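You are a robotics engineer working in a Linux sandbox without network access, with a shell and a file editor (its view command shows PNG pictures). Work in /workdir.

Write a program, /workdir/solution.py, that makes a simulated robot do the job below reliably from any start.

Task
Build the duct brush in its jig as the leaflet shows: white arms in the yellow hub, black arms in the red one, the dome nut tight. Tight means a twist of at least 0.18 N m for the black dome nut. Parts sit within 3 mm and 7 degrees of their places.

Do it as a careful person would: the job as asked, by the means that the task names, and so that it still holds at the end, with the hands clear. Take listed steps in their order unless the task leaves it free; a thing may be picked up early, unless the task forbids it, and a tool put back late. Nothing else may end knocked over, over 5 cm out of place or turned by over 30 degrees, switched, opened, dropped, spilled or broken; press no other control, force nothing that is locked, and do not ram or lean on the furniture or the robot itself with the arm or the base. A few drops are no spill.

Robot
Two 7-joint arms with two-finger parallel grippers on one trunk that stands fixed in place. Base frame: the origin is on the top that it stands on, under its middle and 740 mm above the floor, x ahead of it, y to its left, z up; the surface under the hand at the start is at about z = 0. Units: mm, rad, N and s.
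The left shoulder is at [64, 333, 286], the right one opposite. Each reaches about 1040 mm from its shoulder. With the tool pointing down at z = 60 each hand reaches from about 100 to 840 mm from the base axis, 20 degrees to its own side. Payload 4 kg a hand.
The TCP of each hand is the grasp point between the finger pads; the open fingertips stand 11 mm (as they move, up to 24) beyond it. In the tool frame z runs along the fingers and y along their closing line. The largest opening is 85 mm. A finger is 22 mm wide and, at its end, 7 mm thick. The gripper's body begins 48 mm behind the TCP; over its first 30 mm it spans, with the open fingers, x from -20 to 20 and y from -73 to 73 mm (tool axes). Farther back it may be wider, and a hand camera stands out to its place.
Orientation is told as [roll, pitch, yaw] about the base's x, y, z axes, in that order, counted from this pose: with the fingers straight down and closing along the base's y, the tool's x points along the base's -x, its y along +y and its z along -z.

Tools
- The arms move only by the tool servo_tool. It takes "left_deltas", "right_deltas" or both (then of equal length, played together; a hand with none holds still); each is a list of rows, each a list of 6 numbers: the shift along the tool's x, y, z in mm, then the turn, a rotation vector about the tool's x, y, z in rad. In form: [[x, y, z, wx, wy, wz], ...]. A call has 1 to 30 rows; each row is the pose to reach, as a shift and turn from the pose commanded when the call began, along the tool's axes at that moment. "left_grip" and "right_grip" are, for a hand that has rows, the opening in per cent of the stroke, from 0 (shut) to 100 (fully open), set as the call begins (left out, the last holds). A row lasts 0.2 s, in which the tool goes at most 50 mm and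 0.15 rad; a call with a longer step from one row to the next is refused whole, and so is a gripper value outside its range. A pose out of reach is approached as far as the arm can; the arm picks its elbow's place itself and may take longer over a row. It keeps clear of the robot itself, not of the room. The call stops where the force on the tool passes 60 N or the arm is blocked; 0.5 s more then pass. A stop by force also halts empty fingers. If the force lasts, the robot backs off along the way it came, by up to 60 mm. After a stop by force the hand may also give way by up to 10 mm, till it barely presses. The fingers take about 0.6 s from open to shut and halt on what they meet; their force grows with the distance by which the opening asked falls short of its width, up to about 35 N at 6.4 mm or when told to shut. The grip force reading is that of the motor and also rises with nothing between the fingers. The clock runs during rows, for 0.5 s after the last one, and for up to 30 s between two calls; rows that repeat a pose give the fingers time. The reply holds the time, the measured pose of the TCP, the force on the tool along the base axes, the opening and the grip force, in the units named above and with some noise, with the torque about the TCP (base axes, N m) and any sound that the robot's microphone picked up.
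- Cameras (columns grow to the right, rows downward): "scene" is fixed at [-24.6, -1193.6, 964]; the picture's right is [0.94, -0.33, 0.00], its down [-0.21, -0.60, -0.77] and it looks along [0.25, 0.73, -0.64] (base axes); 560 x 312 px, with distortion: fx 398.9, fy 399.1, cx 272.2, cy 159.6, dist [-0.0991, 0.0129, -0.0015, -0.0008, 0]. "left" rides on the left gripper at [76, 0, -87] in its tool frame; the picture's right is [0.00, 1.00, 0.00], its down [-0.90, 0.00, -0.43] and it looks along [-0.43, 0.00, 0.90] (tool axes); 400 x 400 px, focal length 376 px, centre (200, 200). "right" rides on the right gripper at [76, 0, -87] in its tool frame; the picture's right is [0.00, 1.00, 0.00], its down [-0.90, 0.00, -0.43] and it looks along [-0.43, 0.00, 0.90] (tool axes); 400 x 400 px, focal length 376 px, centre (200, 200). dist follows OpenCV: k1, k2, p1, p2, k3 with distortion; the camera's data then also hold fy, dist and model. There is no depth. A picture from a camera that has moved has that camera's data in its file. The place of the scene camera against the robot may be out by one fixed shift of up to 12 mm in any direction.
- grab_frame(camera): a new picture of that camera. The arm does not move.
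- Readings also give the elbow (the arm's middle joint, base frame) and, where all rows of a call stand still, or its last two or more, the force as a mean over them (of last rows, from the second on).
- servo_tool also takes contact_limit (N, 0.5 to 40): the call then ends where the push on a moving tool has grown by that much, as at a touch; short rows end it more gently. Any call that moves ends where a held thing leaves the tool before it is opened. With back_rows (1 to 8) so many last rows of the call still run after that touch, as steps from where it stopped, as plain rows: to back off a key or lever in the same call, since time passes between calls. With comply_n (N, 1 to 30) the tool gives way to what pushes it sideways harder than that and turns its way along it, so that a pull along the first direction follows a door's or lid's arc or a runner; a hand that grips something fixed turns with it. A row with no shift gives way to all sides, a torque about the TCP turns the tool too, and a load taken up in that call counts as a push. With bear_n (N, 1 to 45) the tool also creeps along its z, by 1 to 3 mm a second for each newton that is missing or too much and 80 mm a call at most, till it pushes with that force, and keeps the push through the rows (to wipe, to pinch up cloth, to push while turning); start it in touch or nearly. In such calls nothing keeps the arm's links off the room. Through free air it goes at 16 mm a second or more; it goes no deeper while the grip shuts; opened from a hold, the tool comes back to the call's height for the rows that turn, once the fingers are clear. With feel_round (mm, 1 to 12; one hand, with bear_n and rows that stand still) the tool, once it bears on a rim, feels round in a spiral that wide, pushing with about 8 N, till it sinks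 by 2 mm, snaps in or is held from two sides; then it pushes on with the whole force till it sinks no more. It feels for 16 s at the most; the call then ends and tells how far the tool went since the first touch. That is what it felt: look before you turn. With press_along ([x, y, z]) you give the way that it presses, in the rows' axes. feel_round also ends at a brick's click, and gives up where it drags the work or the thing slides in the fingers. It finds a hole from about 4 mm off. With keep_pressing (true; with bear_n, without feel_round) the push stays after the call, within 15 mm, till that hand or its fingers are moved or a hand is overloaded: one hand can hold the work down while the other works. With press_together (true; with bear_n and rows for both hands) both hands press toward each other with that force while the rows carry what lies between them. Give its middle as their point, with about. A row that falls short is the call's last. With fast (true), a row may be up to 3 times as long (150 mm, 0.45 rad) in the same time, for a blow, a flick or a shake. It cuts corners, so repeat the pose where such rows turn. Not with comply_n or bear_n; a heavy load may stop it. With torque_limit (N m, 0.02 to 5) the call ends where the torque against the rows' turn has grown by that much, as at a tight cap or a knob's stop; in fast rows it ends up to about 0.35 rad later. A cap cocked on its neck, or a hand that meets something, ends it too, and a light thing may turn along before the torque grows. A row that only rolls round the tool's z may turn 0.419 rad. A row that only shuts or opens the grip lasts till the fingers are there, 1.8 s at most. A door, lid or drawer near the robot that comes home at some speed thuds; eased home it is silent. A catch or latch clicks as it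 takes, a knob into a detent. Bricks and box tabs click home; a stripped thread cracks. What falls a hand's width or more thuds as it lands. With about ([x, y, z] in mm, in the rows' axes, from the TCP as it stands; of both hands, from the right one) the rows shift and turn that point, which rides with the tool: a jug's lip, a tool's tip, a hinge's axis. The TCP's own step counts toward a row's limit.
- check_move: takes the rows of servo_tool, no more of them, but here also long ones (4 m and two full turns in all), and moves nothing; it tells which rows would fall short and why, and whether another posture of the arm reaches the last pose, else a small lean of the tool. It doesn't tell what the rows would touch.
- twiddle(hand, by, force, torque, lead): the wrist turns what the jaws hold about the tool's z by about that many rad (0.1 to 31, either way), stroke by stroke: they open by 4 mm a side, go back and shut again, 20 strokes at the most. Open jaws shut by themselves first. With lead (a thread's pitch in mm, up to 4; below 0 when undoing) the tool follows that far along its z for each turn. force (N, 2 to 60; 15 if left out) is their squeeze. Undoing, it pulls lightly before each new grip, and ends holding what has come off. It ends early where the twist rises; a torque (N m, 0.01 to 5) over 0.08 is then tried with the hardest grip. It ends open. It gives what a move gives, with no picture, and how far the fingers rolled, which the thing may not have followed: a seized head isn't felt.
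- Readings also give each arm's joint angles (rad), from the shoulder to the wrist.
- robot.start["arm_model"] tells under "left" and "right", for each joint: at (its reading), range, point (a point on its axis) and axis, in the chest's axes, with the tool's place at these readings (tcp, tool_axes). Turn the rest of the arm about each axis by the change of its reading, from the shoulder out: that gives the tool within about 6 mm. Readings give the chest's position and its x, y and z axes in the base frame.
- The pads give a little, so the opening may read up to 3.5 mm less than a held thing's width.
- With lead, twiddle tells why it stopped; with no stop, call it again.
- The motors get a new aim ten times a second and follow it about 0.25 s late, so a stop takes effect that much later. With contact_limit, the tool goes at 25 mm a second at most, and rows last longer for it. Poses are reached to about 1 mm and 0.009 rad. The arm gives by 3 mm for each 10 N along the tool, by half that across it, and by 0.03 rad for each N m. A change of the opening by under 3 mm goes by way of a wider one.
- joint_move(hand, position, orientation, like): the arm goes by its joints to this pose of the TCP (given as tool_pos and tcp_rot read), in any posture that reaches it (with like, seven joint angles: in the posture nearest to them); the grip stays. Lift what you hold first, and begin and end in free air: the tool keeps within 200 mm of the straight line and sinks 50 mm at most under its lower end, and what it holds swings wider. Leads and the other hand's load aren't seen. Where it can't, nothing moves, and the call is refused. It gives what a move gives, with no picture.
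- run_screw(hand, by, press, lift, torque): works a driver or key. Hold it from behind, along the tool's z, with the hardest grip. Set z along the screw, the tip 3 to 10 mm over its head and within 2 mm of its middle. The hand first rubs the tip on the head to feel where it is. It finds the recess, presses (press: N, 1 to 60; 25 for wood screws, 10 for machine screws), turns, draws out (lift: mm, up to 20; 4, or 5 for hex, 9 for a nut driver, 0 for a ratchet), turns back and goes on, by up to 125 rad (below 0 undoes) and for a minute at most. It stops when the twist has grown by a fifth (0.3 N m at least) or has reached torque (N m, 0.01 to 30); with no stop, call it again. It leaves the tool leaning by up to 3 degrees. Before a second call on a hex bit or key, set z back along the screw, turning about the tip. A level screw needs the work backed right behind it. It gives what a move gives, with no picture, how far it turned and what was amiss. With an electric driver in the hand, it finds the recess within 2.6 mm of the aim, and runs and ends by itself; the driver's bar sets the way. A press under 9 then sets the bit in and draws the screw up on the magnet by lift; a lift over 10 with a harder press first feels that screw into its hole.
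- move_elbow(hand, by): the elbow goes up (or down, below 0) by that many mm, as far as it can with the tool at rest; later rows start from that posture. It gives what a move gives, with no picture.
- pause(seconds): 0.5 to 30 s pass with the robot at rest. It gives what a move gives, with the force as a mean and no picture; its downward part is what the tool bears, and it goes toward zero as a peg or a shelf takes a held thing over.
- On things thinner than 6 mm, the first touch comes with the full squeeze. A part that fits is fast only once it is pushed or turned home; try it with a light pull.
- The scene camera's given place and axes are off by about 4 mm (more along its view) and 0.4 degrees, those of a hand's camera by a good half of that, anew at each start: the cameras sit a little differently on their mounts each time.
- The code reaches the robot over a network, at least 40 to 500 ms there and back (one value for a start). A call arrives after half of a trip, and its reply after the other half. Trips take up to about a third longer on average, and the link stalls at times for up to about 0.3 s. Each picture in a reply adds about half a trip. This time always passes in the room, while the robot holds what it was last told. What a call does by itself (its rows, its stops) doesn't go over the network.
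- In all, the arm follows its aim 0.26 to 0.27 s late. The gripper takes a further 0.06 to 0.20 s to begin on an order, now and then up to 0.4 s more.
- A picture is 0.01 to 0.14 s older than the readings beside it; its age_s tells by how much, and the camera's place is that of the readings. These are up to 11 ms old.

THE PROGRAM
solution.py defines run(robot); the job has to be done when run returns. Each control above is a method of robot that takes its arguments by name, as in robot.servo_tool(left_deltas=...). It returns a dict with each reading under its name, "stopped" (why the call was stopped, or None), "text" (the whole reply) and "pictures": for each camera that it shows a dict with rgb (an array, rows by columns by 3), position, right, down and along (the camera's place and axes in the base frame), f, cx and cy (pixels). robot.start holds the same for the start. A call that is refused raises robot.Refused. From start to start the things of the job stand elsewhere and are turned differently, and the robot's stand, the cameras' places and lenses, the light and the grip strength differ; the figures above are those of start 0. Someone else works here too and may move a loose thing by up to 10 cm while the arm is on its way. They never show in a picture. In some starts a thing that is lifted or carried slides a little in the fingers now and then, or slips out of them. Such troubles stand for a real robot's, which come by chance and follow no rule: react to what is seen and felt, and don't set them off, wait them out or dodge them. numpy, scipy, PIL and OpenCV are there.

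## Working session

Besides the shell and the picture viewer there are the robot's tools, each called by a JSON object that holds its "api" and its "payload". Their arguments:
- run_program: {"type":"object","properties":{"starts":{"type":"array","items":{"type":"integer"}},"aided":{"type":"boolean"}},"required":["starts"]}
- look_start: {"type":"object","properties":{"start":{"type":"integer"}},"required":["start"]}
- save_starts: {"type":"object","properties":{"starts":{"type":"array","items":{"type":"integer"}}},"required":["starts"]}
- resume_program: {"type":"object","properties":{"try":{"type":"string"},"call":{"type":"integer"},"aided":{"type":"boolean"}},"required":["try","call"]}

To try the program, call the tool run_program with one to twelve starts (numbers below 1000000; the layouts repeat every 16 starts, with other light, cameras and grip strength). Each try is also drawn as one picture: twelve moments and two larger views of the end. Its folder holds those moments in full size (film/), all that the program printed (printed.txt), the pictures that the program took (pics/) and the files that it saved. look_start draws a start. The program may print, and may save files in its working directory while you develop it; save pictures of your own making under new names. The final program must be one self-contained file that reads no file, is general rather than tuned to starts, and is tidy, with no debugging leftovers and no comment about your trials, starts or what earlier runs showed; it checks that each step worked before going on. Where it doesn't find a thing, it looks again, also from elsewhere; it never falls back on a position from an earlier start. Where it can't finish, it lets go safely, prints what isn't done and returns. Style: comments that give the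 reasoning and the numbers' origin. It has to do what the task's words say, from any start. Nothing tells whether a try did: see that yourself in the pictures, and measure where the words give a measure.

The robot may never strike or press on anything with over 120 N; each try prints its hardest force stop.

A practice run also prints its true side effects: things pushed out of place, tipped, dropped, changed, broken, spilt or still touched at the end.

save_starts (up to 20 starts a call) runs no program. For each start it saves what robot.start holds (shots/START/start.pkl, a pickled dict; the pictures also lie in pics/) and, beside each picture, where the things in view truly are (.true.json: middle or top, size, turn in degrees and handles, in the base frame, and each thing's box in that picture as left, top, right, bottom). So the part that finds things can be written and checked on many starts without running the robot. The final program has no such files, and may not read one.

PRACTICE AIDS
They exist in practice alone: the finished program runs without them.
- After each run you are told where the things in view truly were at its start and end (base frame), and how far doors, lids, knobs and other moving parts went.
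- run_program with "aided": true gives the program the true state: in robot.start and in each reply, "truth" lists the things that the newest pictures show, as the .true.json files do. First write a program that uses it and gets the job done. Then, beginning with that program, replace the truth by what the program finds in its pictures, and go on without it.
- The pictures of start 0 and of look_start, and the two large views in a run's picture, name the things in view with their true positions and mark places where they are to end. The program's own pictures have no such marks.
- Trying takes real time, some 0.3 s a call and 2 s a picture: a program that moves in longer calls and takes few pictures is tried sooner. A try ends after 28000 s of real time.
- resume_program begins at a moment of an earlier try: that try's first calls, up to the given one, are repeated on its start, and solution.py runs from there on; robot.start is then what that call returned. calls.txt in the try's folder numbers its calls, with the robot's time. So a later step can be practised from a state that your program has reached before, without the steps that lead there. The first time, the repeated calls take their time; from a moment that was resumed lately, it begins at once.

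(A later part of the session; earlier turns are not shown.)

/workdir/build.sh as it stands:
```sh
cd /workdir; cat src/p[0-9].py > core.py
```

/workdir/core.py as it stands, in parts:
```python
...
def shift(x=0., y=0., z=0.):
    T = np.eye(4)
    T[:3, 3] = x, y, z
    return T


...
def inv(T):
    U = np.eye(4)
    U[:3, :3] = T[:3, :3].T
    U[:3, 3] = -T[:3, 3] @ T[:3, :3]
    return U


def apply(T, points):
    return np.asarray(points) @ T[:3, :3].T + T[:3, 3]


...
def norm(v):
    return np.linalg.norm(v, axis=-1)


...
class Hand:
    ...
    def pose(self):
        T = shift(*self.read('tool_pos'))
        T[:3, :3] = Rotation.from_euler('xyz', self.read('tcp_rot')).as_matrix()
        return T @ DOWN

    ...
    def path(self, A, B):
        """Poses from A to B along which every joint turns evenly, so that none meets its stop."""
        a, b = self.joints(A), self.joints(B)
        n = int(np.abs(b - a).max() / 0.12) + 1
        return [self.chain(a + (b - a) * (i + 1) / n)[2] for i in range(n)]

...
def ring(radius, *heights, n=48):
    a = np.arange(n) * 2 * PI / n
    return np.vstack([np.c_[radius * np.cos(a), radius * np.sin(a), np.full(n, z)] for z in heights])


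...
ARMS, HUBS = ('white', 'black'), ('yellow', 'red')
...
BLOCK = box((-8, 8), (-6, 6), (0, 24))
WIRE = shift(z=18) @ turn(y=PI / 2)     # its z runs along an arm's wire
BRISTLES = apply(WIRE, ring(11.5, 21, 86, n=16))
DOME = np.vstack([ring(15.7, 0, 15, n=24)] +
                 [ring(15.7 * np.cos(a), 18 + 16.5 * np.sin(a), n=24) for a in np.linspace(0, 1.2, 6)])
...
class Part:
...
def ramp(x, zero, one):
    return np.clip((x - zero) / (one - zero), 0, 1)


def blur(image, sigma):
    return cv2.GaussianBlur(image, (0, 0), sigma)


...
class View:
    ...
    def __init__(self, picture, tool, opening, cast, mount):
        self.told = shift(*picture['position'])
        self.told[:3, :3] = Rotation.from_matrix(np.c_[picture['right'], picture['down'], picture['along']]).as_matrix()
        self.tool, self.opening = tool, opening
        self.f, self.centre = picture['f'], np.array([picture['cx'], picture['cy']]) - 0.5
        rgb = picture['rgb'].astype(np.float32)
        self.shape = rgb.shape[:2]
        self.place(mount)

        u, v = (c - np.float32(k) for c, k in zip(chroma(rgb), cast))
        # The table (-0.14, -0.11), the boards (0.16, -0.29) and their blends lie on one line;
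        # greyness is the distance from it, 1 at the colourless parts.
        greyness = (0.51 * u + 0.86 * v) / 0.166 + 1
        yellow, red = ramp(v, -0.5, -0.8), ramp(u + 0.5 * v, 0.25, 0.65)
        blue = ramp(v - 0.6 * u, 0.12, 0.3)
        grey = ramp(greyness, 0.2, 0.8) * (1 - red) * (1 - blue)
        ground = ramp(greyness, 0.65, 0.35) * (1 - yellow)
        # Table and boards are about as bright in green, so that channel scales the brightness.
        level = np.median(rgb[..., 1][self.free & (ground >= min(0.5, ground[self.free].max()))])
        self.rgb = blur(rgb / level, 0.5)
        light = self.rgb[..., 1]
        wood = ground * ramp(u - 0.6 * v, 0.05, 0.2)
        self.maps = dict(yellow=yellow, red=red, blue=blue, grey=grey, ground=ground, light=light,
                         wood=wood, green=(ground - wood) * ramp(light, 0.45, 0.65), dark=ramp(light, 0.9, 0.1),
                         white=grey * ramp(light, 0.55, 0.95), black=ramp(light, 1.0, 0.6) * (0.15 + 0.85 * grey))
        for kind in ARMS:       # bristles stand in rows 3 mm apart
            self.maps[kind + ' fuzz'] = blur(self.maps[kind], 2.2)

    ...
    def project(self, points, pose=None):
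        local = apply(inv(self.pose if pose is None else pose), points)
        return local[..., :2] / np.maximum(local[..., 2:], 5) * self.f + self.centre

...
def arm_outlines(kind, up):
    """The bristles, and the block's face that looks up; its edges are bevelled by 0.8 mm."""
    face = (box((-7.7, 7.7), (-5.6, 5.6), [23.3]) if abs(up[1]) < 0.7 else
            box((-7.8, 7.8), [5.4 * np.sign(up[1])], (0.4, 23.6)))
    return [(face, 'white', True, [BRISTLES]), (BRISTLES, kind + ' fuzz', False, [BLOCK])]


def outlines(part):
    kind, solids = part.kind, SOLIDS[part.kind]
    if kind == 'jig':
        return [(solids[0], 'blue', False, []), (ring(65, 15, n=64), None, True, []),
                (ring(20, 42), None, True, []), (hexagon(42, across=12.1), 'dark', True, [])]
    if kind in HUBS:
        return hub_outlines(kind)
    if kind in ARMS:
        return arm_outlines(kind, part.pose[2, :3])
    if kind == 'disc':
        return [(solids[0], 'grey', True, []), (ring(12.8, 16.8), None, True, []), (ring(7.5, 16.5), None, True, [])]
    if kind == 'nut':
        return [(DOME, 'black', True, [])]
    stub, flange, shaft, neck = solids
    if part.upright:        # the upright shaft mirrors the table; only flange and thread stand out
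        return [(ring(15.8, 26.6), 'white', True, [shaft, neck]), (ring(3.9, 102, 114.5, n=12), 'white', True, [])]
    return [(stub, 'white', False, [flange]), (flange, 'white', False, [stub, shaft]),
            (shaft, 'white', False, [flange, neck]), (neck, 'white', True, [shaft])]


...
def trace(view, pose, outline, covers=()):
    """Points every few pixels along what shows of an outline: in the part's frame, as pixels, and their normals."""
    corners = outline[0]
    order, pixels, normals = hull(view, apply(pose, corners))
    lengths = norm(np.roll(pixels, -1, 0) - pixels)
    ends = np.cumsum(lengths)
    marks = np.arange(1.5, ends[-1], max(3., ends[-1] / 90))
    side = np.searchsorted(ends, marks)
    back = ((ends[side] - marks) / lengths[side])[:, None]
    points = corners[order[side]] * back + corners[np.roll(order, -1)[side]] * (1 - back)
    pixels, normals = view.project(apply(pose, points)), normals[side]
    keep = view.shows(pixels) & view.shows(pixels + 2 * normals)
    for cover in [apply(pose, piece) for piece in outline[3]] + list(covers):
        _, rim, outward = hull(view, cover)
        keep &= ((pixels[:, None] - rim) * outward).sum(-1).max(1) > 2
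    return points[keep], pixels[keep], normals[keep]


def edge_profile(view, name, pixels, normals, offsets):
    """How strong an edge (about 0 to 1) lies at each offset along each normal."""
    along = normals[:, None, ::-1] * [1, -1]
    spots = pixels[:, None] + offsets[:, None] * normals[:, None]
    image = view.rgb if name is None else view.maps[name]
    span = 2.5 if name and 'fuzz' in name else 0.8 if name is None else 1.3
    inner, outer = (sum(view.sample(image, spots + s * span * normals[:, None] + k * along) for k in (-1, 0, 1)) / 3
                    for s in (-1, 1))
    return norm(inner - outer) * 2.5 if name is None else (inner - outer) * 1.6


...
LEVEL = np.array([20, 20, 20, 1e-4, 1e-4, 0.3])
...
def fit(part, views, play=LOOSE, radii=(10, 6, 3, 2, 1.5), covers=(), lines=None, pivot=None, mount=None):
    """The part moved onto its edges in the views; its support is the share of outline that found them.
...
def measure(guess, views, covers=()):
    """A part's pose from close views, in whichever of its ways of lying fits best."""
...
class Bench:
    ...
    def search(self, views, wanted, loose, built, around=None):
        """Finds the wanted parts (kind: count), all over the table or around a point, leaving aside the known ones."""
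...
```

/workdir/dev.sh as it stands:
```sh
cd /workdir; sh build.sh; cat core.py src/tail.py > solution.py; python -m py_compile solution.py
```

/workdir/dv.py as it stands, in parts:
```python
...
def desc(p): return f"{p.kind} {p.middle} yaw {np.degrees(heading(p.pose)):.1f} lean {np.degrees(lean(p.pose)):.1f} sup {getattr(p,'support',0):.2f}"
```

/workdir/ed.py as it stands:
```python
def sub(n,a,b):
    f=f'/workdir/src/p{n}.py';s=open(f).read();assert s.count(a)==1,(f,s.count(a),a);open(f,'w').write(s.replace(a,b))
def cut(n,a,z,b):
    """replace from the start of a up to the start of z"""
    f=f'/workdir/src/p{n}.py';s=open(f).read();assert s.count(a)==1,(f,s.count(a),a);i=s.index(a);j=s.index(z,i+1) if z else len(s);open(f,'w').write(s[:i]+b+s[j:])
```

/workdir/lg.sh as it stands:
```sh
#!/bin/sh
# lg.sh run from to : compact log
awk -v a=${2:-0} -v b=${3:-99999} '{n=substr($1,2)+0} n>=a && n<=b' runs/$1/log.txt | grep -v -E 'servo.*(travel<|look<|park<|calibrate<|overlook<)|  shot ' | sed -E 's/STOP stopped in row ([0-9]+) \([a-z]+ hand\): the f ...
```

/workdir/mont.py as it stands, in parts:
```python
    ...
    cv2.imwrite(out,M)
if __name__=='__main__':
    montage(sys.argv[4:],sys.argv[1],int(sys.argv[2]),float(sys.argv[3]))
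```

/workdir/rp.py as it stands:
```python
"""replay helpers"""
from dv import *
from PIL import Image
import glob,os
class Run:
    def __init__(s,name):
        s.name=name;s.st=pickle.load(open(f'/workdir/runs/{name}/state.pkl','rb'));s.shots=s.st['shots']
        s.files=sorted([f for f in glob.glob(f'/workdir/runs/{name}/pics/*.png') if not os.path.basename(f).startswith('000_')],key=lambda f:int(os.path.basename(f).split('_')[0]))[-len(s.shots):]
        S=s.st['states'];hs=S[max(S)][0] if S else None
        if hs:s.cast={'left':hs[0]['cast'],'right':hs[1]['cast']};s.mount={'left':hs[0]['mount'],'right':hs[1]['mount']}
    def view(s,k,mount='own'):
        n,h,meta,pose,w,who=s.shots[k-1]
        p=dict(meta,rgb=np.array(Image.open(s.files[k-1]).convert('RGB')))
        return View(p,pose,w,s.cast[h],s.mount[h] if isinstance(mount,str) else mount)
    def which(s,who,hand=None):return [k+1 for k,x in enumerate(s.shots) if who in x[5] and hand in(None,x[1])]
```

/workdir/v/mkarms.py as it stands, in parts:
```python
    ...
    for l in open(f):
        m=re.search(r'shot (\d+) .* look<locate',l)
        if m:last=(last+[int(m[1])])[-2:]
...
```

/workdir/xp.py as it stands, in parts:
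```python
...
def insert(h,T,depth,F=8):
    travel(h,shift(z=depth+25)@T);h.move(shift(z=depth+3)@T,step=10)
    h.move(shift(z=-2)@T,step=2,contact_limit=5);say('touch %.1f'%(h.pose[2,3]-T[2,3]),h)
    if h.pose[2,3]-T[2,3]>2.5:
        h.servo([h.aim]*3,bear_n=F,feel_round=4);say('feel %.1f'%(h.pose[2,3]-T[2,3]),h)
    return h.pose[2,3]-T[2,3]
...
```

```bash
cd /workdir && python - <<'E'
from ed import *
sub(3,"""    return [(face, 'white', True, [BRISTLES]), (BRISTLES, kind + ' fuzz', False, [BLOCK])]""",
"""    # Black bristles thin out against the table, and look 1.5 mm shorter than they are.
    fuzz = BRISTLES if kind == 'white' else apply(WIRE, ring(10, 23, 80, n=16))
    return [(face, 'white', True, [BRISTLES]), (fuzz, kind + ' fuzz', False, [BLOCK])]""")
E
sh dev.sh; for f in runs/01[67]*/log.txt; do echo $f; grep -A14 -E "TROUBLE.*(slipped|left the tool)" $f | grep -E "TROUBLE|measure|search" | cut -c1-200 | grep -v "^--" | head -24; done 2>&1 | head -150
```

```text
runs/016_start1/log.txt
runs/016_start13/log.txt
runs/016_start2/log.txt
runs/016_start4/log.txt
runs/016_start6/log.txt
runs/016_start8/log.txt
[229 544] TROUBLE the right hand was stopped: stopped in row 14 (right hand): the held thing left the tool; the commanded pose is now the measured one travel<line_up<add
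[233 556]   search {'white': 1} []
[235 562]   search {'white': 1} ['white[426. 180.]0.93']
runs/017_start0/log.txt
[116 231] TROUBLE the black arm has slipped out of the fingers still_held<pick<take
[117 232]    servo l 3 [ 327.  -374.8   71. ] F [-0.7  0.4 -2. ] w 0.0 J3 0.09 el -16  STOP stopped in row 1 (left hand): the held thing left the tool; the commanded pose is now the measured one  look
[117 232] TROUBLE the left hand was stopped: stopped in row 1 (left hand): the held thing left the tool; the commanded pose is now the measured one look<locate<fetch
[122 244]   search {'arbor': 1} ['arbor[383. 142.]0.76']
[122 244]   measure arbor [389.3 142.5  65.8] yaw 20.0 lean 0.0 sup 0.86 moved [ 6.3  0.5 -0.7]  | TRUE yaw -100.0 tilt 0 d [ 1.3 -0.5 -1.2]
[734 1440] TROUBLE the right hand was stopped: stopped in row 7 (right hand): the held thing left the tool; the commanded pose is now the measured one drive<travel<put_down
[742 1457]   search {'black': 1} ['black[ 192. -374.]0.85']
[749 1469]   search {'black': 1} ['black[ 198. -372.]0.71']
[749 1469]   measure black [ 200.3 -371.8   17.2] yaw -151.4 lean 8.5 sup 0.61 moved [ 2.3  0.5 -6.6]  | TRUE yaw -151.0 tilt 0 d [ 4.3  1.2 -6.8]
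runs/017_start1/log.txt
runs/017_start12/log.txt
runs/017_start13/log.txt
[290 637] TROUBLE the right hand was stopped: stopped in row 8 (right hand): the held thing left the tool; the commanded pose is now the measured one drive<travel<put_down
[297 657]   search {'white': 1} ['white[491. 172.]0.91']
[297 657]   measure white [491.6 165.7  23.5] yaw -67.9 lean 0.0 sup 0.73 moved [ 0.1 -6.1 -0.2]  | TRUE yaw -67.0 tilt 0 d [-1.4  1.7 -0.5]
[339 761] TROUBLE the left hand was stopped: stopped in row 30 (left hand): the held thing left the tool; the commanded pose is now the measured one drive<travel<line_up
[344 774]   search {'white': 1} []
[346 779]   search {'white': 1} ['white[579. 142.]1.00']
[349 789]    servo l 2 [562.4 229.2 613. ] F [0.9 1.  0.1] w 85.2 J3 0.88 el 390  STOP stopped in row 2 (left hand): the arm was blocked (upper arm on something outside); the commanded pose is now the
[349 789] TROUBLE the left hand was stopped: stopped in row 2 (left hand): the arm was blocked (upper arm on something outside); the commanded pose is now the measured one drive<park<look
[487 1127] TROUBLE the right hand was stopped: stopped in row 11 (right hand): the held thing left the tool; the commanded pose is now the measured one drive<travel<line_up
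[492 1139]   search {'black': 1} ['black[ 462. -405.]0.81']
[492 1139]   measure black [ 460.9 -406.7   23.7] yaw 88.9 lean 0.0 sup 0.53 moved [-0.7 -1.2 -0.1]  | TRUE yaw 90.0 tilt 0 d [-0.1  2.3 -0.3]
[618 1462] TROUBLE the right hand was stopped: stopped in row 14 (right hand): the held thing left the tool; the commanded pose is now the measured one drive<travel<line_up
[622 1470]   search {'black': 1} ['black[ 377. -440.]0.75']
[626 1482]   search {'black': 1} ['black[ 382. -438.]0.83']
[626 1482]   measure black [ 384.8 -440.2   23.7] yaw 156.4 lean 0.0 sup 0.64 moved [ 2.4 -2.1 -0. ]  | TRUE yaw 156.0 tilt 0 d [-0.2 -2.2 -0.3]
[656 1541] TROUBLE the right hand was stopped: stopped in row 1 (right hand): the held thing left the tool; the commanded pose is now the measured one drive<travel<put_down
[663 1552]   search {'black': 1} ['black[ 208. -530.]0.58']
[669 1561]   search {'black': 1} ['black[ 204. -536.]0.61']
[669 1561]   measure black [ 199.3 -526.3   11.1] yaw -94.7 lean 88.9 sup 0.54 moved [-4.5  9.3 -3.7]  | TRUE yaw -93.0 tilt 90 d [-1.7 -0.3 -4.9]
runs/017_start14/log.txt
runs/017_start2/log.txt
runs/017_start3/log.txt
runs/017_start5/log.txt
[333 769] TROUBLE the left hand was stopped: stopped in row 3 (left hand): the held thing left the tool; the commanded pose is now the measured one drive<travel<line_up
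[337 779]   search {'white': 1} ['white[435. 384.]0.74']
[341 788]   search {'white': 1} ['white[442. 376.]0.88']
[341 788]   measure white [439.7 382.3  23.8] yaw 119.5 lean 0.0 sup 0.83 moved [-1.8  6.4  0.1]  | TRUE yaw 120.0 tilt 0 d [-0.3  0.3 -0.2]
runs/017_start6/log.txt
[342 838] TROUBLE the left hand was stopped: stopped in row 23 (left hand): the held thing left the tool; the commanded pose is now the measured one drive<travel<line_up
[346 850]   search {'white': 1} ['white[407. 146.]0.88']
[351 870]   search {'white': 1} ['white[408. 147.]0.97']
[351 870]   measure white [408.8 147.1  14.7] yaw 69.9 lean 0.0 sup 0.87 moved [ 0.5 -0.3 -0. ]  | TRUE yaw 70.0 tilt 0 d [ 0.8 -0.9 -0.3]
[446 1066] TROUBLE the left hand was stopped: stopped in row 11 (left hand): the held thing left the tool; the commanded pose is now the measured one drive<travel<line_up
[450 1080]   search {'black': 1} ['black[411. -86.]0.74']
[455 1095]   search {'black': 1} ['black[416. -87.]0.79']
[455 1095]   measure black [407.9 -85.7  14.7] yaw 13.4 lean 89.7 sup 0.70 moved [-7.9  1.6 -0. ]  | TRUE yaw 13.0 tilt 90 d [-3.1  0.3 -1.3]
[594 1446] TROUBLE the left hand was stopped: stopped in row 13 (left hand): the held thing left the tool; the commanded pose is now the measured one drive<travel<line_up
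[594 1446] TROUBLE no camera can get a look look<locate<fetch
[594 1446] TROUBLE no camera can get a look look<locate<fetch
[594 1446] TROUBLE no camera can get a look look<locate<fetch
[594 1446] TROUBLE no camera can get a look look<locate<fetch
[594 1446] TROUBLE no camera can get a look look<locate<fetch
[594 1446] TROUBLE no camera can get a look look<locate<fetch
[594 1446] TROUBLE no camera can get a look look<locate<fetch
[594 1446] TROUBLE 8 tries did not get past this build<run<run
runs/017_start7/log.txt
runs/017_start8/log.txt
[354 854] TROUBLE the red hub has slipped out of the fingers still_held<pick<take
[358 862]   search {'red': 1} ['red[ 396. -543.]0.99']
[358 862]   measure red [ 398.9 -539.5   14.4] yaw -30.0 lean 0.4 sup 0.96 moved [3.3 3.1 0.4]  | TRUE yaw 90.0 tilt 0 d [-0.1  0.5  0.4]
[365 883] TROUBLE the right hand was stopped: stopped in row 10 (right hand): the held thing left the tool; the commanded pose is now the measured one drive<travel<line_up
[369 893]   search {'red': 1} ['red[ 400. -522.]0.73']
[373 902]   search {'red': 1} ['red[ 396. -538.]0.99']
[373 902]   measure red [ 399.3 -536.1   14. ] yaw -30.4 lean 0.2 sup 0.95 moved [ 3.5  2.2 -0. ]  | TRUE yaw 90.0 tilt 0 d [-0.7  0.9 -0. ]
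[575 1366] TROUBLE the right hand was stopped: stopped in row 8 (right hand): the held thing left the tool; the commanded pose is now the measured one drive<travel<line_up
[579 1377]   search {'black': 1} ['black[ 452. -611.]0.56']
[583 1387]   search {'black': 1} ['black[ 449. -619.]0.72']
[583 1387]   measure black [ 454.4 -615.    15.7] yaw -96.8 lean 90.0 sup 0.62 moved [5.3 4.1 0.9]  | TRUE yaw -98.0 tilt 90 d [ 1.4  2.  -0.3]
runs/017_start9/log.txt
```

```bash
cd /workdir && ls runs/017_start6 runs/017_start6/film; W=230 ./lg.sh 017_start6 575 600; grep -n "^59[0-9]" runs/017_start6/calls.txt | cut -c1-200
```

```text
runs/017_start6:
calls.txt
film
film.png
log.txt
pics
printed.txt
solution.py
state.pkl

runs/017_start6/film:
00_0s.png
01_47s.png
02_107s.png
03_161s.png
04_237s.png
05_335s.png
06_516s.png
07_718s.png
08_939s.png
09_1102s.png
10_1286s.png
11_1456s.png
[577 1404] servo l 9 [ 279.2 -266.1 48.3] F [-0.2 0.3 0.7] w 12.0 {'contact_limit': 4} TOUCH put_down<set_aside
[578 1406] servo l 1 [ 279.3 -266.1 48.2] F [ 0. -0.1 0.7] w 27.9 {'left_grip': 32.9} grip<let_go<put_down
[579 1408] servo l 5 [ 279.1 -265.4 93.9] F [ 0. 0. -1.] w 27.9 let_go<put_down<set_aside
[586 1425] search {'black': 1} ['black[ 263. -294.]0.77']
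[586 1425] measure black [ 259.3 -298.9 23.7] yaw -119.0 lean 0.0 sup 0.66 moved [-3.8 -4.6 -0.1] | TRUE yaw -120.0 tilt 0 d [-0.7 1.1 -0.3]
[588 1434] servo l 30 [ 277. -265.2 91.6] F [-0.1 -0.1 -0.3] w 29.9 {'left_grip': 35.3} drive<reach_for<pick
[589 1434] fit reach_for<pick black [ 258.9 -299.3 23.7] yaw -119.7 lean 0.0 sup 0.77 moved [-0.4 -0.4 -0. ] | TRUE yaw -120.0 tilt 0 d [-1.1 0.7 -0.3]
[589 1434] close_on left black cost 0.0 slack 0.72 tilt 0
[590 1438] servo l 9 [ 278.5 -264.5 49. ] F [-0.3 -0.4 -0.7] w 29.9 {'contact_limit': 5} close_on<reach_for<pick
[591 1440] servo l 1 [ 278.8 -264.7 49.7] F [-0.5 1.6 3.3] w 12.1 {'left_grip': 0.0} grip<close_on<reach_for
[592 1442] servo l 4 [ 279.5 -264.8 73.4] F [ 0.1 0.2 -0.8] w 12.1 pick
[594 1446] TROUBLE the left hand was stopped: stopped in row 13 (left hand): the held thing left the tool; the commanded pose is now the measured one drive<travel<line_up
[594 1446] TROUBLE no camera can get a look look<locate
[594 1446] TROUBLE no camera can get a look look<locate
[594 1446] TROUBLE no camera can get a look look<locate
[594 1446] TROUBLE no camera can get a look look<locate
[594 1446] TROUBLE no camera can get a look look<locate
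[594 1446] TROUBLE no camera can get a look look<locate
[594 1446] TROUBLE no camera can get a look look<locate
[594 1446] TROUBLE 8 tries did not get past this build<run<run
590:590 1437.9 s servo_tool
591:591 1440.2 s servo_tool
592:592 1442.0 s servo_tool
593:593 1442.5 s check_move
594:594 1445.9 s servo_tool
595:595 1449.9 s check_move
596:596 1455.7 s servo_tool
```

```bash
cd /workdir && grep -n -E "twidd" runs/017_start3/log.txt | head -3 | cut -c1-50; n=$(grep -m1 twidd runs/017_start3/log.txt | sed -E 's/^\[([0-9]+).*/\1/'); W=330 ./lg.sh 017_start3 $((n-12)) $((n+14)); echo; n=$(grep -m1 twidd runs/017_start2/log.txt | sed -E 's/^\[([0-9]+).*/\1/'); W=330 ./lg.sh 017_start2 $((n-12)) $((n+14)); grep -h "fit check_hold.* nut" runs/01[67]*/log.txt | cut -c1-200
```

```text
768:[567 1390]    twidd l 0 [ 352.2 -158.5  160. ]
769:[568 1452]    twidd l 0 [ 354.1 -158.5  170.1]
770:[569 1479]    twidd l 0 [ 353.  -155.4  179.6]
[555 1289] servo l 10 [540.8 263.7 72.1] F [ 0.7 0.3 -0.3] w 49.4 {'left_grip': 58.1} drive<reach_for<pick
[556 1289] fit reach_for<pick nut [541.2 263.5 16.1] yaw -0.0 lean 0.0 sup 0.79 moved [ 0.2 -0.2 -0. ] 
[556 1289] close_on left nut cost 0.0 slack 0.40 tilt 0
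[557 1292] servo l 10 [540.8 263.2 26.1] F [ 0.2 0.5 -1.6] w 49.4 {'contact_limit': 5} close_on<reach_for<pick
[558 1293] servo l 1 [540.8 262.9 27.2] F [-0.4 -0.8 3.8] w 32.1 {'left_grip': 0.0} grip<close_on<reach_for
[559 1295] servo l 4 [541.1 263.7 51.7] F [-0.4 -0.4 0.2] w 32.1 pick
[561 1300] fit check_hold<line_up nut [ 317.9 -131.4 164.5] yaw -37.2 lean 8.2 sup 0.92 moved [ 2.5 -2.4 -1.3] 
[561 1300] fit follow<line_up disc [ 356. -160.4 111.5] yaw 89.6 lean 0.0 sup 0.70 moved [ 0.7 -2.2 0. ] 
[562 1302] servo l 5 [ 352.8 -157.4 172.1] F [-0.1 0. -0.6] w 32.1 line_up
[563 1304] servo l 6 [ 353.4 -157.7 159.6] F [ 1.1 -2.6 0.8] w 32.1 {'contact_limit': 6} TOUCH seat
[564 1322] servo l 3 [ 352.3 -158.9 158.2] F [4.2 0.4 6.4] w 32.1 {'bear_n': 8, 'feel_round': 4} press<seat
[565 1323] servo l 1 [ 351.8 -158.9 158.2] F [ 5.6 -0.4 3.6] w 32.1 seat
[566 1324] servo l 3 [ 352.3 -159. 158.1] F [ 0.8 -0.4 -0.2] w 32.1 {'contact_limit': 6} TOUCH seat
[566 1324] seated [-0.2 -2.2 2.5] turn -0.8
[567 1390] twidd l 0 [ 352.2 -158.5 160. ] F [ 0.1 -0.7 -0.8] w 48.4 {'by': 25, 'lead': 1.2, 'force': 15, 'torque': 0.3} twiddle<<genexpr><tighten
[568 1452] twidd l 0 [ 354.1 -158.5 170.1] F [-0.6 -0.1 -0.4] w 46.7 {'by': 25, 'lead': 1.2, 'force': 15, 'torque': 0.3} twiddle<<genexpr><tighten
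[569 1479] twidd l 0 [ 353. -155.4 179.6] F [ 0.2 -0.3 0.1] w 0.0 {'by': 25, 'lead': 1.2, 'force': 15, 'torque': 0.3} STOP the grip shut on nothing twiddle<<genexpr><tighten
[570 1481] twidd l 0 [ 353.1 -155.8 179.7] F [0.6 0.2 0.8] w 0.0 {'by': 25, 'lead': 1.2, 'force': 15, 'torque': 0.3} STOP the jaws are shut, and hold nothing twiddle<<genexpr><tighten
[571 1483] twidd l 0 [ 353.1 -155.8 179.7] F [-0.9 -0.5 0.1] w 0.0 {'by': 25, 'lead': 1.2, 'force': 15, 'torque': 0.3} STOP the jaws are shut, and hold nothing twiddle<<genexpr><tighten
[572 1486] twidd l 0 [ 353.1 -155.8 179.7] F [-0.6 0.3 0.2] w 0.0 {'by': 25, 'lead': 1.2, 'force': 15, 'torque': 0.3} STOP the jaws are shut, and hold nothing twiddle<<genexpr><tighten
[573 1488] twidd l 0 [ 353.1 -155.8 179.7] F [-0.1 -0.2 1.4] w 0.0 {'by': 25, 'lead': 1.2, 'force': 15, 'torque': 0.3} STOP the jaws are shut, and hold nothing twiddle<<genexpr><tighten
[574 1489] servo l 1 [ 353.1 -155.8 179.6] F [ 0. -0.1 -0.3] w 40.1 {'left_grip': 47.5} grip<let_go
[575 1491] servo l 4 [ 349.5 -152.9 209.6] F [-1.2 0.3 0. ] w 40.1 let_go
[575 1491] TROUBLE the nut does not get tight add<run
[580 1504] measure nut [ 352.2 -159.1 167.1] yaw 41.9 lean 105.2 sup 0.28 moved [-0.1 1.1 -0.5] 

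[686 1478] search {'nut': 1} ['nut[164. 164.]0.87']
[686 1478] measure nut [162.3 164.2 15.7] yaw 0.0 lean 0.0 sup 0.69 moved [-1.7 -0.3 -1. ] 
[688 1485] servo r 25 [162.8 164.7 71.8] F [0.2 0.5 0.3] w 49.2 {'right_grip': 58.1} drive<reach_for<pick
[689 1485] fit reach_for<pick nut [162.4 164. 15.7] yaw 0.1 lean 0.0 sup 0.86 moved [ 0. -0.2 -0. ] 
[689 1485] close_on right nut cost 0.0 slack 0.45 tilt 0
[690 1488] servo r 10 [162.5 164.2 26.8] F [ 0.4 -0.7 0.2] w 49.2 {'contact_limit': 5} close_on<reach_for<pick
[691 1490] servo r 1 [162.6 164.4 27. ] F [-0.1 0.1 0.2] w 31.7 {'right_grip': 0.0} grip<close_on<reach_for
[692 1491] servo r 4 [162.7 164.1 51.9] F [-0.5 -0.1 -0.5] w 31.7 pick
[695 1496] fit check_hold<line_up nut [ 239.4 -164.1 166.3] yaw -26.9 lean 1.9 sup 0.74 moved [ 0.6 -0.4 -0.3] 
[695 1496] fit follow<line_up disc [ 262.7 -119.3 111.5] yaw 99.9 lean 0.0 sup 0.61 moved [ 0. -0.5 0. ] 
[696 1498] servo r 5 [ 261.6 -117.8 172.7] F [ 0.3 -0.5 -0.5] w 31.7 line_up
[697 1500] servo r 6 [ 260.7 -118.6 155.1] F [-0.9 -0.1 0.6] w 31.7 {'contact_limit': 6} TOUCH seat
[697 1500] seated [-0.7 -0.3 -0.5] turn -0.1
[698 1571] twidd r 0 [ 259.9 -118.2 154.7] F [-0.2 -0.3 -0.4] w 47.3 {'by': 25, 'lead': 1.2, 'force': 15, 'torque': 0.3} twiddle<<genexpr><tighten
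[699 1631] twidd r 0 [ 260.5 -119.1 154. ] F [-0.1 0. 0.2] w 47.3 {'by': 25, 'lead': 1.2, 'force': 15, 'torque': 0.3} twiddle<<genexpr><tighten
[700 1692] twidd r 0 [ 260.3 -118.9 152.2] F [ 0. -0.3 1.3] w 47.3 {'by': 25, 'lead': 1.2, 'force': 15, 'torque': 0.3} twiddle<<genexpr><tighten
[701 1718] twidd r 0 [ 260.5 -118.4 152.1] F [-0.4 -0.8 0.2] w 46.9 {'by': 25, 'lead': 1.2, 'force': 15, 'torque': 0.3} STOP the twist at the wrist rose to the torque asked for twiddle<<genexpr><tighten
[702 1720] servo r 1 [ 260.5 -118.4 152.1] F [ 1. -0.2 -0.2] w 40.6 {'right_grip': 47.5} grip<let_go
[703 1721] servo r 4 [ 260.3 -119. 182.6] F [ 0. 0.4 -1. ] w 40.6 let_go
[710 1730] fit follow<inspect disc [ 262.5 -118.3 111.5] yaw 99.9 lean 0.0 sup 0.74 moved [-0.2 1. -0. ] 
[710 1730] fit inspect nut [ 261.4 -118.3 135.6] yaw 160.3 lean 2.0 sup 0.78 moved [-0.4 -0.6 -1.1] 
[711 1736] joint r 0 [ 280.8 -118.5 261.4] F [ 0.1 -0.4 0.2] w 85.3 swing<straighten
[676 1526]   fit check_hold<line_up<add nut [ 336.7 -178.9  169.6] yaw -87.0 lean 1.4 sup 0.75 moved [-1.3  0.5  0.1] 
[699 1621]   fit check_hold<line_up<add nut [334.3 -18.3 164.9] yaw 0.0 lean 2.1 sup 0.77 moved [-0.5  0.3 -0.3] 
[752 1742]   fit check_hold<line_up<add nut [ 297.  -242.   165.5] yaw -69.7 lean 6.8 sup 0.68 moved [-1.2 -1.4 -0.9] 
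[610 1377]   fit check_hold<line_up<add nut [370.7 117.5 164.8] yaw 174.1 lean 0.1 sup 0.79 moved [ 0.6 -1.4 -0.2] 
[695 1496]   fit check_hold<line_up<add nut [ 239.4 -164.1  166.3] yaw -26.9 lean 1.9 sup 0.74 moved [ 0.6 -0.4 -0.3] 
[561 1300]   fit check_hold<line_up<add nut [ 317.9 -131.4  164.5] yaw -37.2 lean 8.2 sup 0.92 moved [ 2.5 -2.4 -1.3] 
[600 1296]   fit check_hold<line_up<add nut [334.8   5.  166. ] yaw 81.7 lean 8.6 sup 0.67 moved [ 0.2  0.2 -2. ] 
[639 1430]   fit check_hold<line_up<add nut [363.   68.4 165.6] yaw 21.5 lean 3.9 sup 0.72 moved [ 0.9 -1.5 -0.5]  | TRUE yaw -54.0 tilt 166 d [ -57.  -150.6  139.6]
[644 1555]   fit check_hold<line_up<add nut [ 353.2 -151.6  164.4] yaw -0.5 lean 2.2 sup 0.80 moved [-0.2  0.3 -0.4] 
[600 1360]   fit check_hold<line_up<add nut [312.4  66.5 166.3] yaw -92.7 lean 0.1 sup 0.81 moved [-0.2  0.8 -0.6] 
```

```bash
cd /workdir && W=230 ./lg.sh 017_start7 596 650; grep -h "measure nut" runs/01[67]*/log.txt | cut -c1-200
```

```text
[600 1296] fit check_hold<line_up nut [334.8 5. 166. ] yaw 81.7 lean 8.6 sup 0.67 moved [ 0.2 0.2 -2. ] 
[600 1296] fit follow<line_up disc [381.1 24.1 111.5] yaw 80.6 lean 0.0 sup 0.55 moved [-0.5 0. 0. ] | TRUE yaw 10.0 tilt 0 d [-0.9 0.1 -0.5]
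[601 1297] servo r 5 [380.1 22.5 174.3] F [ 0.2 -0.2 0.1] w 31.9 line_up
[602 1298] servo r 6 [380.8 23.4 173.6] F [-0.1 -0.6 0.9] w 31.9 {'contact_limit': 6} TOUCH seat
[603 1316] servo r 3 [379.7 25.3 173.2] F [-0.5 0.9 7.2] w 31.9 {'bear_n': 8, 'feel_round': 4} press<seat
[604 1317] servo r 1 [379.9 25.1 173.2] F [-0.4 0.5 5.5] w 31.9 seat
[605 1318] servo r 6 [380. 24.1 173.4] F [-1.3 0.3 1.3] w 31.9 {'contact_limit': 6} TOUCH seat
[606 1335] servo r 3 [385.8 26.9 172.6] F [-0.7 2.4 7.5] w 31.9 {'bear_n': 8, 'feel_round': 5} press<seat
[607 1336] servo r 1 [386.3 25.3 172.6] F [-0.3 2.9 5.1] w 31.9 seat
[608 1337] servo r 6 [385.9 24.8 172.8] F [0.2 0.1 1.7] w 31.9 {'contact_limit': 6} TOUCH seat
[609 1345] servo r 3 [394.9 29.9 159.3] F [0.7 0.4 1.2] w 31.9 {'bear_n': 8, 'feel_round': 6} STOP stopped in row 3 (right hand): it sank and bears again, or is held from two sides; the commanded pose is now the measured one press
[610 1346] servo r 1 [394.4 29.6 160.9] F [ 0.3 0.8 -0.1] w 31.9 seat
[611 1347] servo r 3 [396.5 31.3 155.8] F [1.9 0.4 5. ] w 31.9 {'contact_limit': 6} seat
[611 1347] TROUBLE the dome nut met nothing at its place seat
[613 1353] servo r 8 [418.6 218.7 48.5] F [ 0.3 -0.6 -0.2] w 31.9 {'contact_limit': 4} TOUCH put_down<recover
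[614 1354] servo r 1 [417.9 218.3 48.5] F [ 0.4 -0.3 0.4] w 47.6 {'right_grip': 55.8} grip<let_go<put_down
[615 1356] servo r 5 [411.5 214.5 92.9] F [ 0.2 -0.6 0.3] w 47.6 let_go<put_down<recover
[620 1373] search {'nut': 1} ['nut[422. 217.]0.69']
[620 1373] measure nut [420.2 219.1 25.5] yaw -0.1 lean 163.2 sup 0.68 moved [-1.5 2.1 -0.2] | TRUE yaw -54.0 tilt 166 d [ 0.2 0.1 -0.5]
[621 1377] servo r 11 [418.2 218.8 95.2] F [ 0.2 -0.2 0.3] w 49.2 {'right_grip': 58.1} drive<reach_for<pick
[622 1377] fit reach_for<pick nut [420.1 219.2 25.4] yaw 0.1 lean 163.2 sup 0.59 moved [-0.1 0.1 -0. ] | TRUE yaw -54.0 tilt 166 d [ 0.1 0.2 -0.6]
[622 1377] close_on right nut cost 1.0 slack 0.60 tilt 1
[623 1380] servo r 10 [418.1 219.1 48.4] F [ 0.8 -0.5 0.2] w 49.2 {'contact_limit': 5} close_on<reach_for<pick
[624 1381] servo r 1 [418.2 219.3 48.7] F [ 0.1 -0.6 0.3] w 32.0 {'right_grip': 0.0} grip<close_on<reach_for
[625 1382] servo r 4 [418.9 218.2 74.6] F [ 0.4 0.5 -0.6] w 32.0 pick
[625 1382] HAND OVER
[629 1402] close_on left nut cost 0.0 slack 0.38 tilt 75
[630 1406] servo l 15 [ 403.5 -165.1 173.3] F [-0.1 0.6 0.1] w 48.3 {'contact_limit': 5} close_on<hand_over
[631 1407] servo l 1 [ 403.7 -165.1 173.8] F [0.1 0.4 1. ] w 31.9 {'left_grip': 0.0} grip<close_on<hand_over
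[632 1408] servo r 1 [ 400.7 -198.5 169.3] F [0.1 0.1 1. ] w 47.5 {'right_grip': 55.8} grip<let_go<hand_over
[633 1410] servo r 8 [ 400.6 -269.6 169. ] F [-1. -0.4 0.2] w 47.5 let_go<hand_over
[639 1430] fit check_hold<line_up nut [363. 68.4 165.6] yaw 21.5 lean 3.9 sup 0.72 moved [ 0.9 -1.5 -0.5] | TRUE yaw -54.0 tilt 166 d [ -57. -150.6 139.6]
[639 1430] fit follow<line_up disc [380.4 21.7 111.5] yaw 80.6 lean 0.0 sup 0.75 moved [-0.7 -2.4 0. ] | TRUE yaw 9.0 tilt 0 d [ 1.4 -0.3 -0.5]
[640 1432] servo l 5 [379.2 23.3 171.5] F [0. 0.2 0.7] w 31.9 line_up
[641 1434] servo l 6 [380. 24.9 156.2] F [ 2.3 -0.2 0. ] w 31.5 {'contact_limit': 6} TOUCH seat
[641 1434] seated [0.9 0.6 1.4] turn -0.3
[642 1500] twidd l 0 [380.2 24.9 155.7] F [ 0.5 0.7 -0.4] w 46.8 {'by': 25, 'lead': 1.2, 'force': 15, 'torque': 0.3} twiddle<<genexpr><tighten
[643 1561] twidd l 0 [381.1 25.1 154.5] F [ 0.8 0.1 -0.5] w 46.8 {'by': 25, 'lead': 1.2, 'force': 15, 'torque': 0.3} twiddle<<genexpr><tighten
[644 1626] twidd l 0 [381.6 25.4 154.1] F [-0.6 -0.1 0.7] w 45.9 {'by': 25, 'lead': 1.2, 'force': 15, 'torque': 0.3} STOP the twist at the wrist rose to the torque asked for twiddle<<genexpr><tighten
[645 1627] servo l 1 [381.6 25.4 154.1] F [-0.9 0.6 0.5] w 40.0 {'left_grip': 47.5} grip<let_go
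[646 1628] servo l 3 [381.1 27.2 184.2] F [-0.1 0.5 0.6] w 40.0 let_go
[669 1508]   measure nut [428.5 240.7  25. ] yaw 0.1 lean 0.0 sup 0.72 moved [-1.   0.7 -0.7] 
[670 1561]   measure nut [253.5 511.8  15.6] yaw 0.1 lean 0.0 sup 0.82 moved [-5.5 -0.7 -1.1] 
[690 1606]   measure nut [260.5 339.7  25.3] yaw 0.1 lean 0.0 sup 0.79 moved [-0.7  0.3 -0.4] 
[725 1689]   measure nut [102.7  40.4  16.3] yaw 58.2 lean 44.5 sup 0.69 moved [-3.8 -0.6 -0.4] 
[743 1724]   measure nut [211.5  99.4  20.5] yaw -0.5 lean 10.5 sup 0.74 moved [-3.5  1.2  3.9] 
[578 1289]   measure nut [426.4 552.   17. ] yaw 122.1 lean 46.7 sup 0.62 moved [-1.6 -2.   0.3] 
[592 1319]   measure nut [452.5 571.9  13.3] yaw 129.3 lean 104.2 sup 0.67 moved [-0.8 -2.  -3.4] 
[686 1478]   measure nut [162.3 164.2  15.7] yaw 0.0 lean 0.0 sup 0.69 moved [-1.7 -0.3 -1. ] 
[554 1285]   measure nut [541.1 263.7  16.1] yaw -0.0 lean 0.0 sup 0.85 moved [-4.4 -0.8 -0.6] 
[580 1504]   measure nut [ 352.2 -159.1  167.1] yaw 41.9 lean 105.2 sup 0.28 moved [-0.1  1.1 -0.5] 
[582 1246]   measure nut [433.3 454.8   5.7] yaw -0.0 lean 177.1 sup 0.76 moved [ -4.7   0.3 -10.9] 
[620 1373]   measure nut [420.2 219.1  25.5] yaw -0.1 lean 163.2 sup 0.68 moved [-1.5  2.1 -0.2]  | TRUE yaw -54.0 tilt 166 d [ 0.2  0.1 -0.5]
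[541 1281]   measure nut [408.9  32.9  15.9] yaw 0.0 lean 0.0 sup 0.79 moved [-3.1 -1.6 -0.8] 
[637 1539]   measure nut [441.2 179.2  25.3] yaw 0.1 lean 0.0 sup 0.81 moved [ 1.  -0.1 -0.4] 
[593 1342]   measure nut [609.9 254.   15.1] yaw 0.2 lean 0.0 sup 0.62 moved [-1.6 -3.5 -1.6] 
```

```bash
cd /workdir && cat > v/nuts.py <<'E'
import sys;sys.path.insert(0,'/workdir')
from rp import *
import re
def nuts(pat='01[67]'):
    out=[]
    for f in sorted(glob.glob(f'runs/{pat}*/log.txt')):
        name=f.split('/')[1];R=Run(name);last=[]
        for l in open(f):
            m=re.search(r'shot (\d+) .* look<locate',l)
            if m:last=(last+[int(m[1])])[-2:]
            m=re.search(r'\[(\d+) .*measure (nut) \[(.*?)\] yaw (\S+) lean (\S+) sup (\S+) moved \[(.*?)\]',l)
            if not m or float(m[6])<.3:continue
            mid,mv=[np.array(m[k].split(),float) for k in(3,7)]
            p=Part('nut',shift());p.pose=shift(*mid-mv-p.middle)
            out.append(dict(run=name,n=int(m[1]),g=p,V=[R.view(k) for k in last],lean=float(m[5])))
    return out
if __name__=='__main__':
    ims=[]
    for o in nuts():
        for v in o['V']:
            c=v.project(o['g'].middle);im=np.uint8(np.clip(np.sqrt(v.rgb[...,::-1])*200,0,255));k=2
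            im=cv2.warpAffine(im,np.array([[k,0,110-k*c[0]],[0,k,110-k*c[1]]]),(220,220),flags=cv2.INTER_CUBIC)
            cv2.putText(im,f"{o['run'][1:]} {o['n']} {o['lean']:.0f}",(2,14),0,.45,(0,255,255),1);ims.append(im)
    ims+=[ims[0]*0]*(-len(ims)%6)
    cv2.imwrite('v/a.png',np.vstack([np.hstack(ims[i:i+6]) for i in range(0,len(ims),6)]))
E
python v/nuts.py
```

```text
(no output)
```

View /workdir/v/a.png

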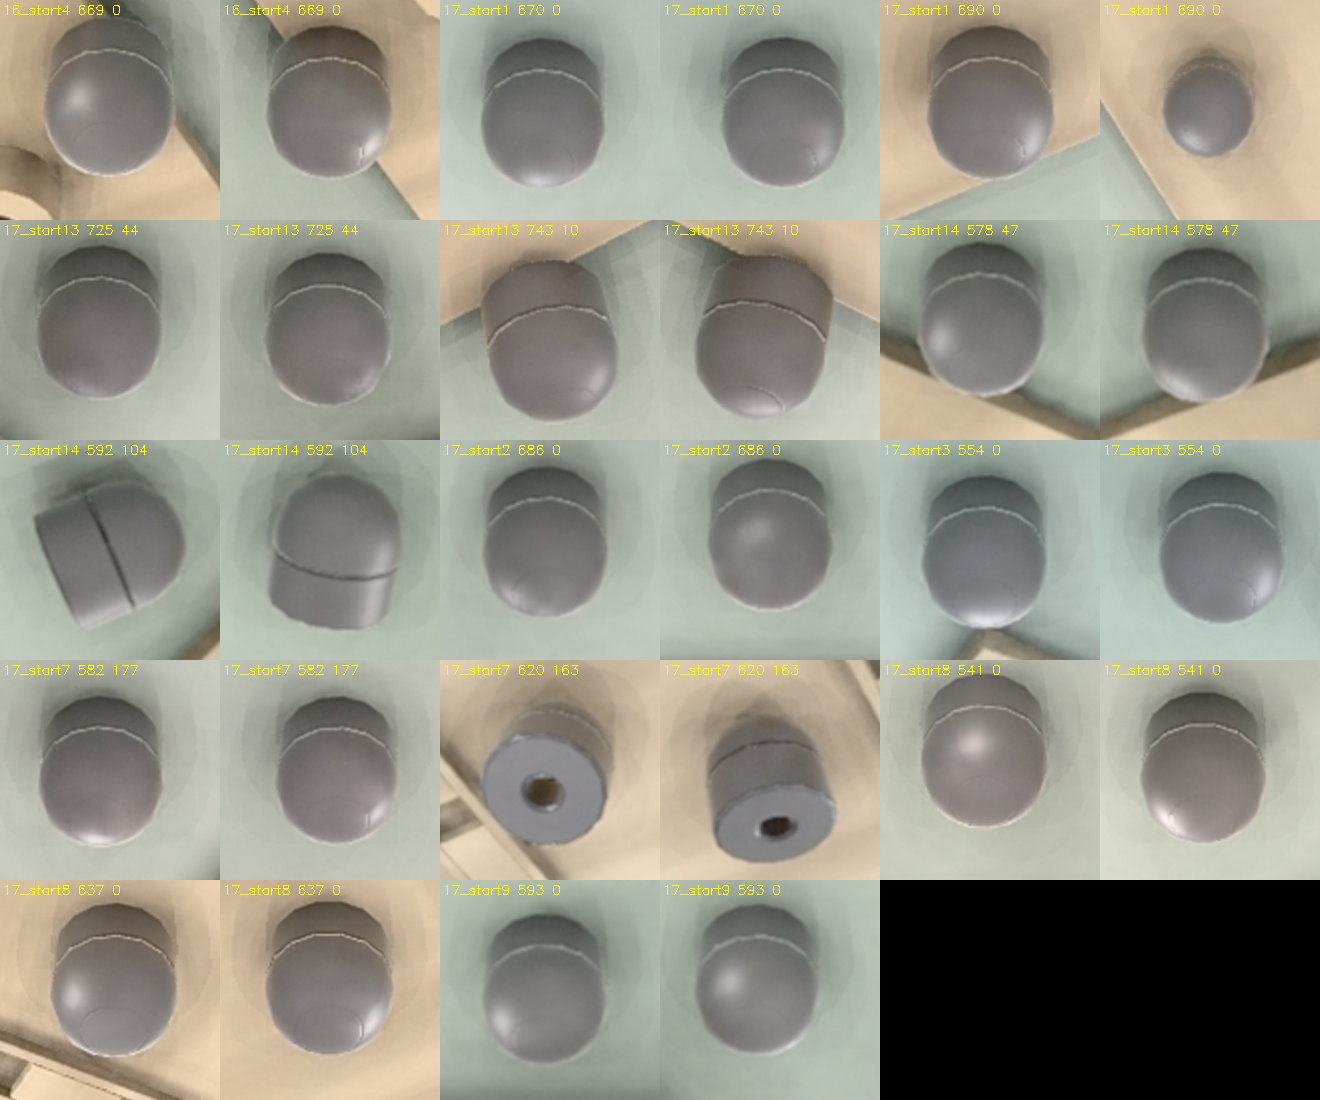

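```bash
cd /workdir && python - <<'E'
from ed import *
sub(2,"""        for kind in ARMS:       # bristles stand in rows 3 mm apart
""","""        self.maps['seam'] = ramp(np.abs(light / (blur(light, 1.5) + 0.02) - 1), 0.03, 0.25)
        for kind in ARMS:       # bristles stand in rows 3 mm apart
""")
sub(3,"""    if kind == 'nut':
        return [(DOME, 'black', True, [])]
""","""    if kind == 'nut':       # its silhouette is much the same however it lies; the seam below the dome tells
        return [(DOME, 'black', True, []), (ring(15.7, SEAM), 'seam', False, [])]
""")
sub(3,"""    for cover in [apply(pose, piece) for piece in outline[3]] + list(covers):
""","""    if outline[1] == 'seam':        # it runs round the part, and shows on the near side
        sight = apply(inv(pose), view.pose[:3, 3]) - points
        keep &= (sight * points)[:, :2].sum(1) > 0.25 * norm(sight) * norm(points[:, :2])
    for cover in [apply(pose, piece) for piece in outline[3]] + list(covers):
""")
sub(3,"""    return norm(inner - outer) * 2.5 if name is None else (inner - outer) * 1.6
""","""    return norm(inner - outer) * 2.5 if name is None else (inner + outer) / 2 if name == 'seam' else (inner - outer) * 1.6
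""")
sub(3,"""    span = 2.5 if name and 'fuzz' in name else 0.8 if name is None else 1.3
""","""    span = 2.5 if name and 'fuzz' in name else {None: 0.8, 'seam': 0.3}.get(name, 1.3)
""")
sub(2,"""DOME = np""","""SEAM = 16.5
DOME = np""")
E
sh build.sh; cat > v/t.py <<'E'
from nuts import *
import core
N=nuts()
up=[o for o in N if (o['run'],o['n']) not in (('017_start13',743),('017_start14',592),('017_start7',620))]
for s in (15.5,16.5,17.5,18.5):
    core.SEAM=s
    R=[fit(o['g'],o['V'],LEVEL*[1,1,1,1,1,1e-3]) for o in up]
    print(s,np.array([r.pose[2,3] for r in R]),np.mean([r.support for r in R]))
core.SEAM=16.5
for o in N:
    print(o['run'],o['n'],o['lean'],desc(measure(o['g'],o['V'])))
E
python v/t.py
```

```text
15.5 [ 7.98 -1.14  8.48 -1.01  0.56 -0.97 -1.09 -1.25 -0.96  8.   -1.42] 0.7702161345090249
16.5 [ 7.95 -1.24  8.33 -1.01  0.25 -1.3  -0.81 -1.2  -1.04  8.15 -1.46] 0.7157685771712461
17.5 [ 8.11 -1.11  8.58 -1.06 -0.22 -0.79 -1.1  -1.22 -1.06  8.   -1.34] 0.7652511930180783
18.5 [ 7.79 -1.28  8.34 -1.09 -1.36 -1.22 -1.51 -1.36 -1.42  7.75 -1.58] 0.675438163347648
016_start4 669 0.0 nut [428.24 240.8   25.03] yaw 0.1 lean 0.0 sup 0.77
017_start1 670 0.0 nut [253.57 511.77  15.46] yaw 0.1 lean 0.0 sup 0.71
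017_start1 690 0.0 nut [260.57 339.61  25.01] yaw 0.1 lean 0.0 sup 0.72
017_start13 725 44.5 nut [103.15  41.55  15.69] yaw -0.3 lean 10.2 sup 0.80
017_start13 743 10.5 nut [213.98  99.25  12.67] yaw -0.0 lean 174.3 sup 0.41
017_start14 578 46.7 nut [425.94 552.96  16.81] yaw 0.5 lean 11.8 sup 0.59
017_start14 592 104.2 nut [452.56 572.12  14.  ] yaw 130.3 lean 95.5 sup 0.55
017_start2 686 0.0 nut [162.37 164.26  15.41] yaw 0.1 lean 0.0 sup 0.76
017_start3 554 0.0 nut [541.01 263.8   15.96] yaw -0.1 lean 0.0 sup 0.80
017_start7 582 177.1 nut [433.72 455.02  15.53] yaw 0.1 lean 0.0 sup 0.69
017_start7 620 163.2 nut [418.6  218.58  27.  ] yaw 2.2 lean 157.2 sup 0.44
017_start8 541 0.0 nut [408.89  32.87  15.65] yaw 0.0 lean 0.0 sup 0.71
017_start8 637 0.0 nut [441.02 179.47  24.79] yaw 0.1 lean 0.0 sup 0.65
017_start9 593 0.0 nut [609.91 254.18  15.3 ] yaw 0.3 lean 9.7 sup 0.76
```

```bash
cd /workdir && cat > v/t.py <<'E'
from nuts import *
import core
N=nuts()
up=[o for o in N if (o['run'],o['n']) not in (('017_start13',743),('017_start14',592),('017_start7',620))]
def lines(p):
    r,zc,h,R,top,s,z0=p
    d=np.vstack([ring(r,z0,15,n=24)]+[ring(R*np.cos(a),zc+h*np.sin(a),n=24) for a in np.linspace(0,top,6)])
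    return [(d,'black',True,[]),(ring(r,s),'seam',False,[])]
for o in up:
    r=fit(o['g'],o['V'],LEVEL*[1,1,1,1,1,1e-3]);o['p']=Part('nut',shift(*r.pose[:2,3],9*(r.pose[2,3]>4)))
def sc(p):
    L=lines(p);t=0
    for o in up:
        r=fit(o['p'],o['V'],[20,20,1e-3,1e-4,1e-4,1e-4],(3,2),lines=L)
        for v in o['V']:
            for l in L:
                _,px,n=trace(v,r.pose,l);t+=edge_profile(v,None if l[2] else 'seam',px,n,np.zeros(1)).clip(0,1).mean()
    return t/len(up)/4
p=np.array([15.7,18,16.5,15.7,1.2,15.5,0]);best=sc(p);print(best)
for k in (1,1,.5,.25):
    for i,st in enumerate((.4,1,1,.4,.1,1,1)):
        for s in (1,-1):
            while True:
                q=p.copy();q[i]+=s*st*k;b=sc(q)
                if b<=best:break
                p,best=q,b
    print(p,best,flush=True)
E
OMP_NUM_THREADS=1 python v/t.py
```

```text
Traceback (most recent call last):
  File "/workdir/v/t.py", line 19, in <module>
    p=np.array([15.7,18,16.5,15.7,1.2,15.5,0]);best=sc(p);print(best)
                                                    ~~^^^
  File "/workdir/v/t.py", line 17, in sc
    _,px,n=trace(v,r.pose,l);t+=edge_profile(v,None if l[2] else 'seam',px,n,np.zeros(1)).clip(0,1).mean()
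                                ~~~~~~~~~~~~^^^^^^^^^^^^^^^^^^^^^^^^^^^^^^^^^^^^^^^^^^^^^
  File "/workdir/core.py", line 621, in edge_profile
    inner, outer = (sum(view.sample(image, spots + s * span * normals[:, None] + k * along) for k in (-1, 0, 1)) / 3
    ^^^^^^^^^^^^
  File "/workdir/core.py", line 621, in <genexpr>
    inner, outer = (sum(view.sample(image, spots + s * span * normals[:, None] + k * along) for k in (-1, 0, 1)) / 3
                    ~~~^^^^^^^^^^^^^^^^^^^^^^^^^^^^^^^^^^^^^^^^^^^^^^^^^^^^^^^^^^^^^^^^^^^^^^^^^^^^^^^^^^^^^^^^^
  File "/workdir/core.py", line 621, in <genexpr>
    inner, outer = (sum(view.sample(image, spots + s * span * normals[:, None] + k * along) for k in (-1, 0, 1)) / 3
                        ~~~~~~~~~~~^^^^^^^^^^^^^^^^^^^^^^^^^^^^^^^^^^^^^^^^^^^^^^^^^^^^^^^^
  File "/workdir/core.py", line 414, in sample
    return cv2.remap(image, pixels[..., 0], pixels[..., 1], cv2.INTER_LINEAR, borderMode=cv2.BORDER_REPLICATE)
           ~~~~~~~~~^^^^^^^^^^^^^^^^^^^^^^^^^^^^^^^^^^^^^^^^^^^^^^^^^^^^^^^^^^^^^^^^^^^^^^^^^^^^^^^^^^^^^^^^^^
cv2.error: OpenCV(4.12.0) /io/opencv/modules/imgproc/src/imgwarp.cpp:1703: error: (-215:Assertion failed) !_map1.empty() in function 'remap'
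```

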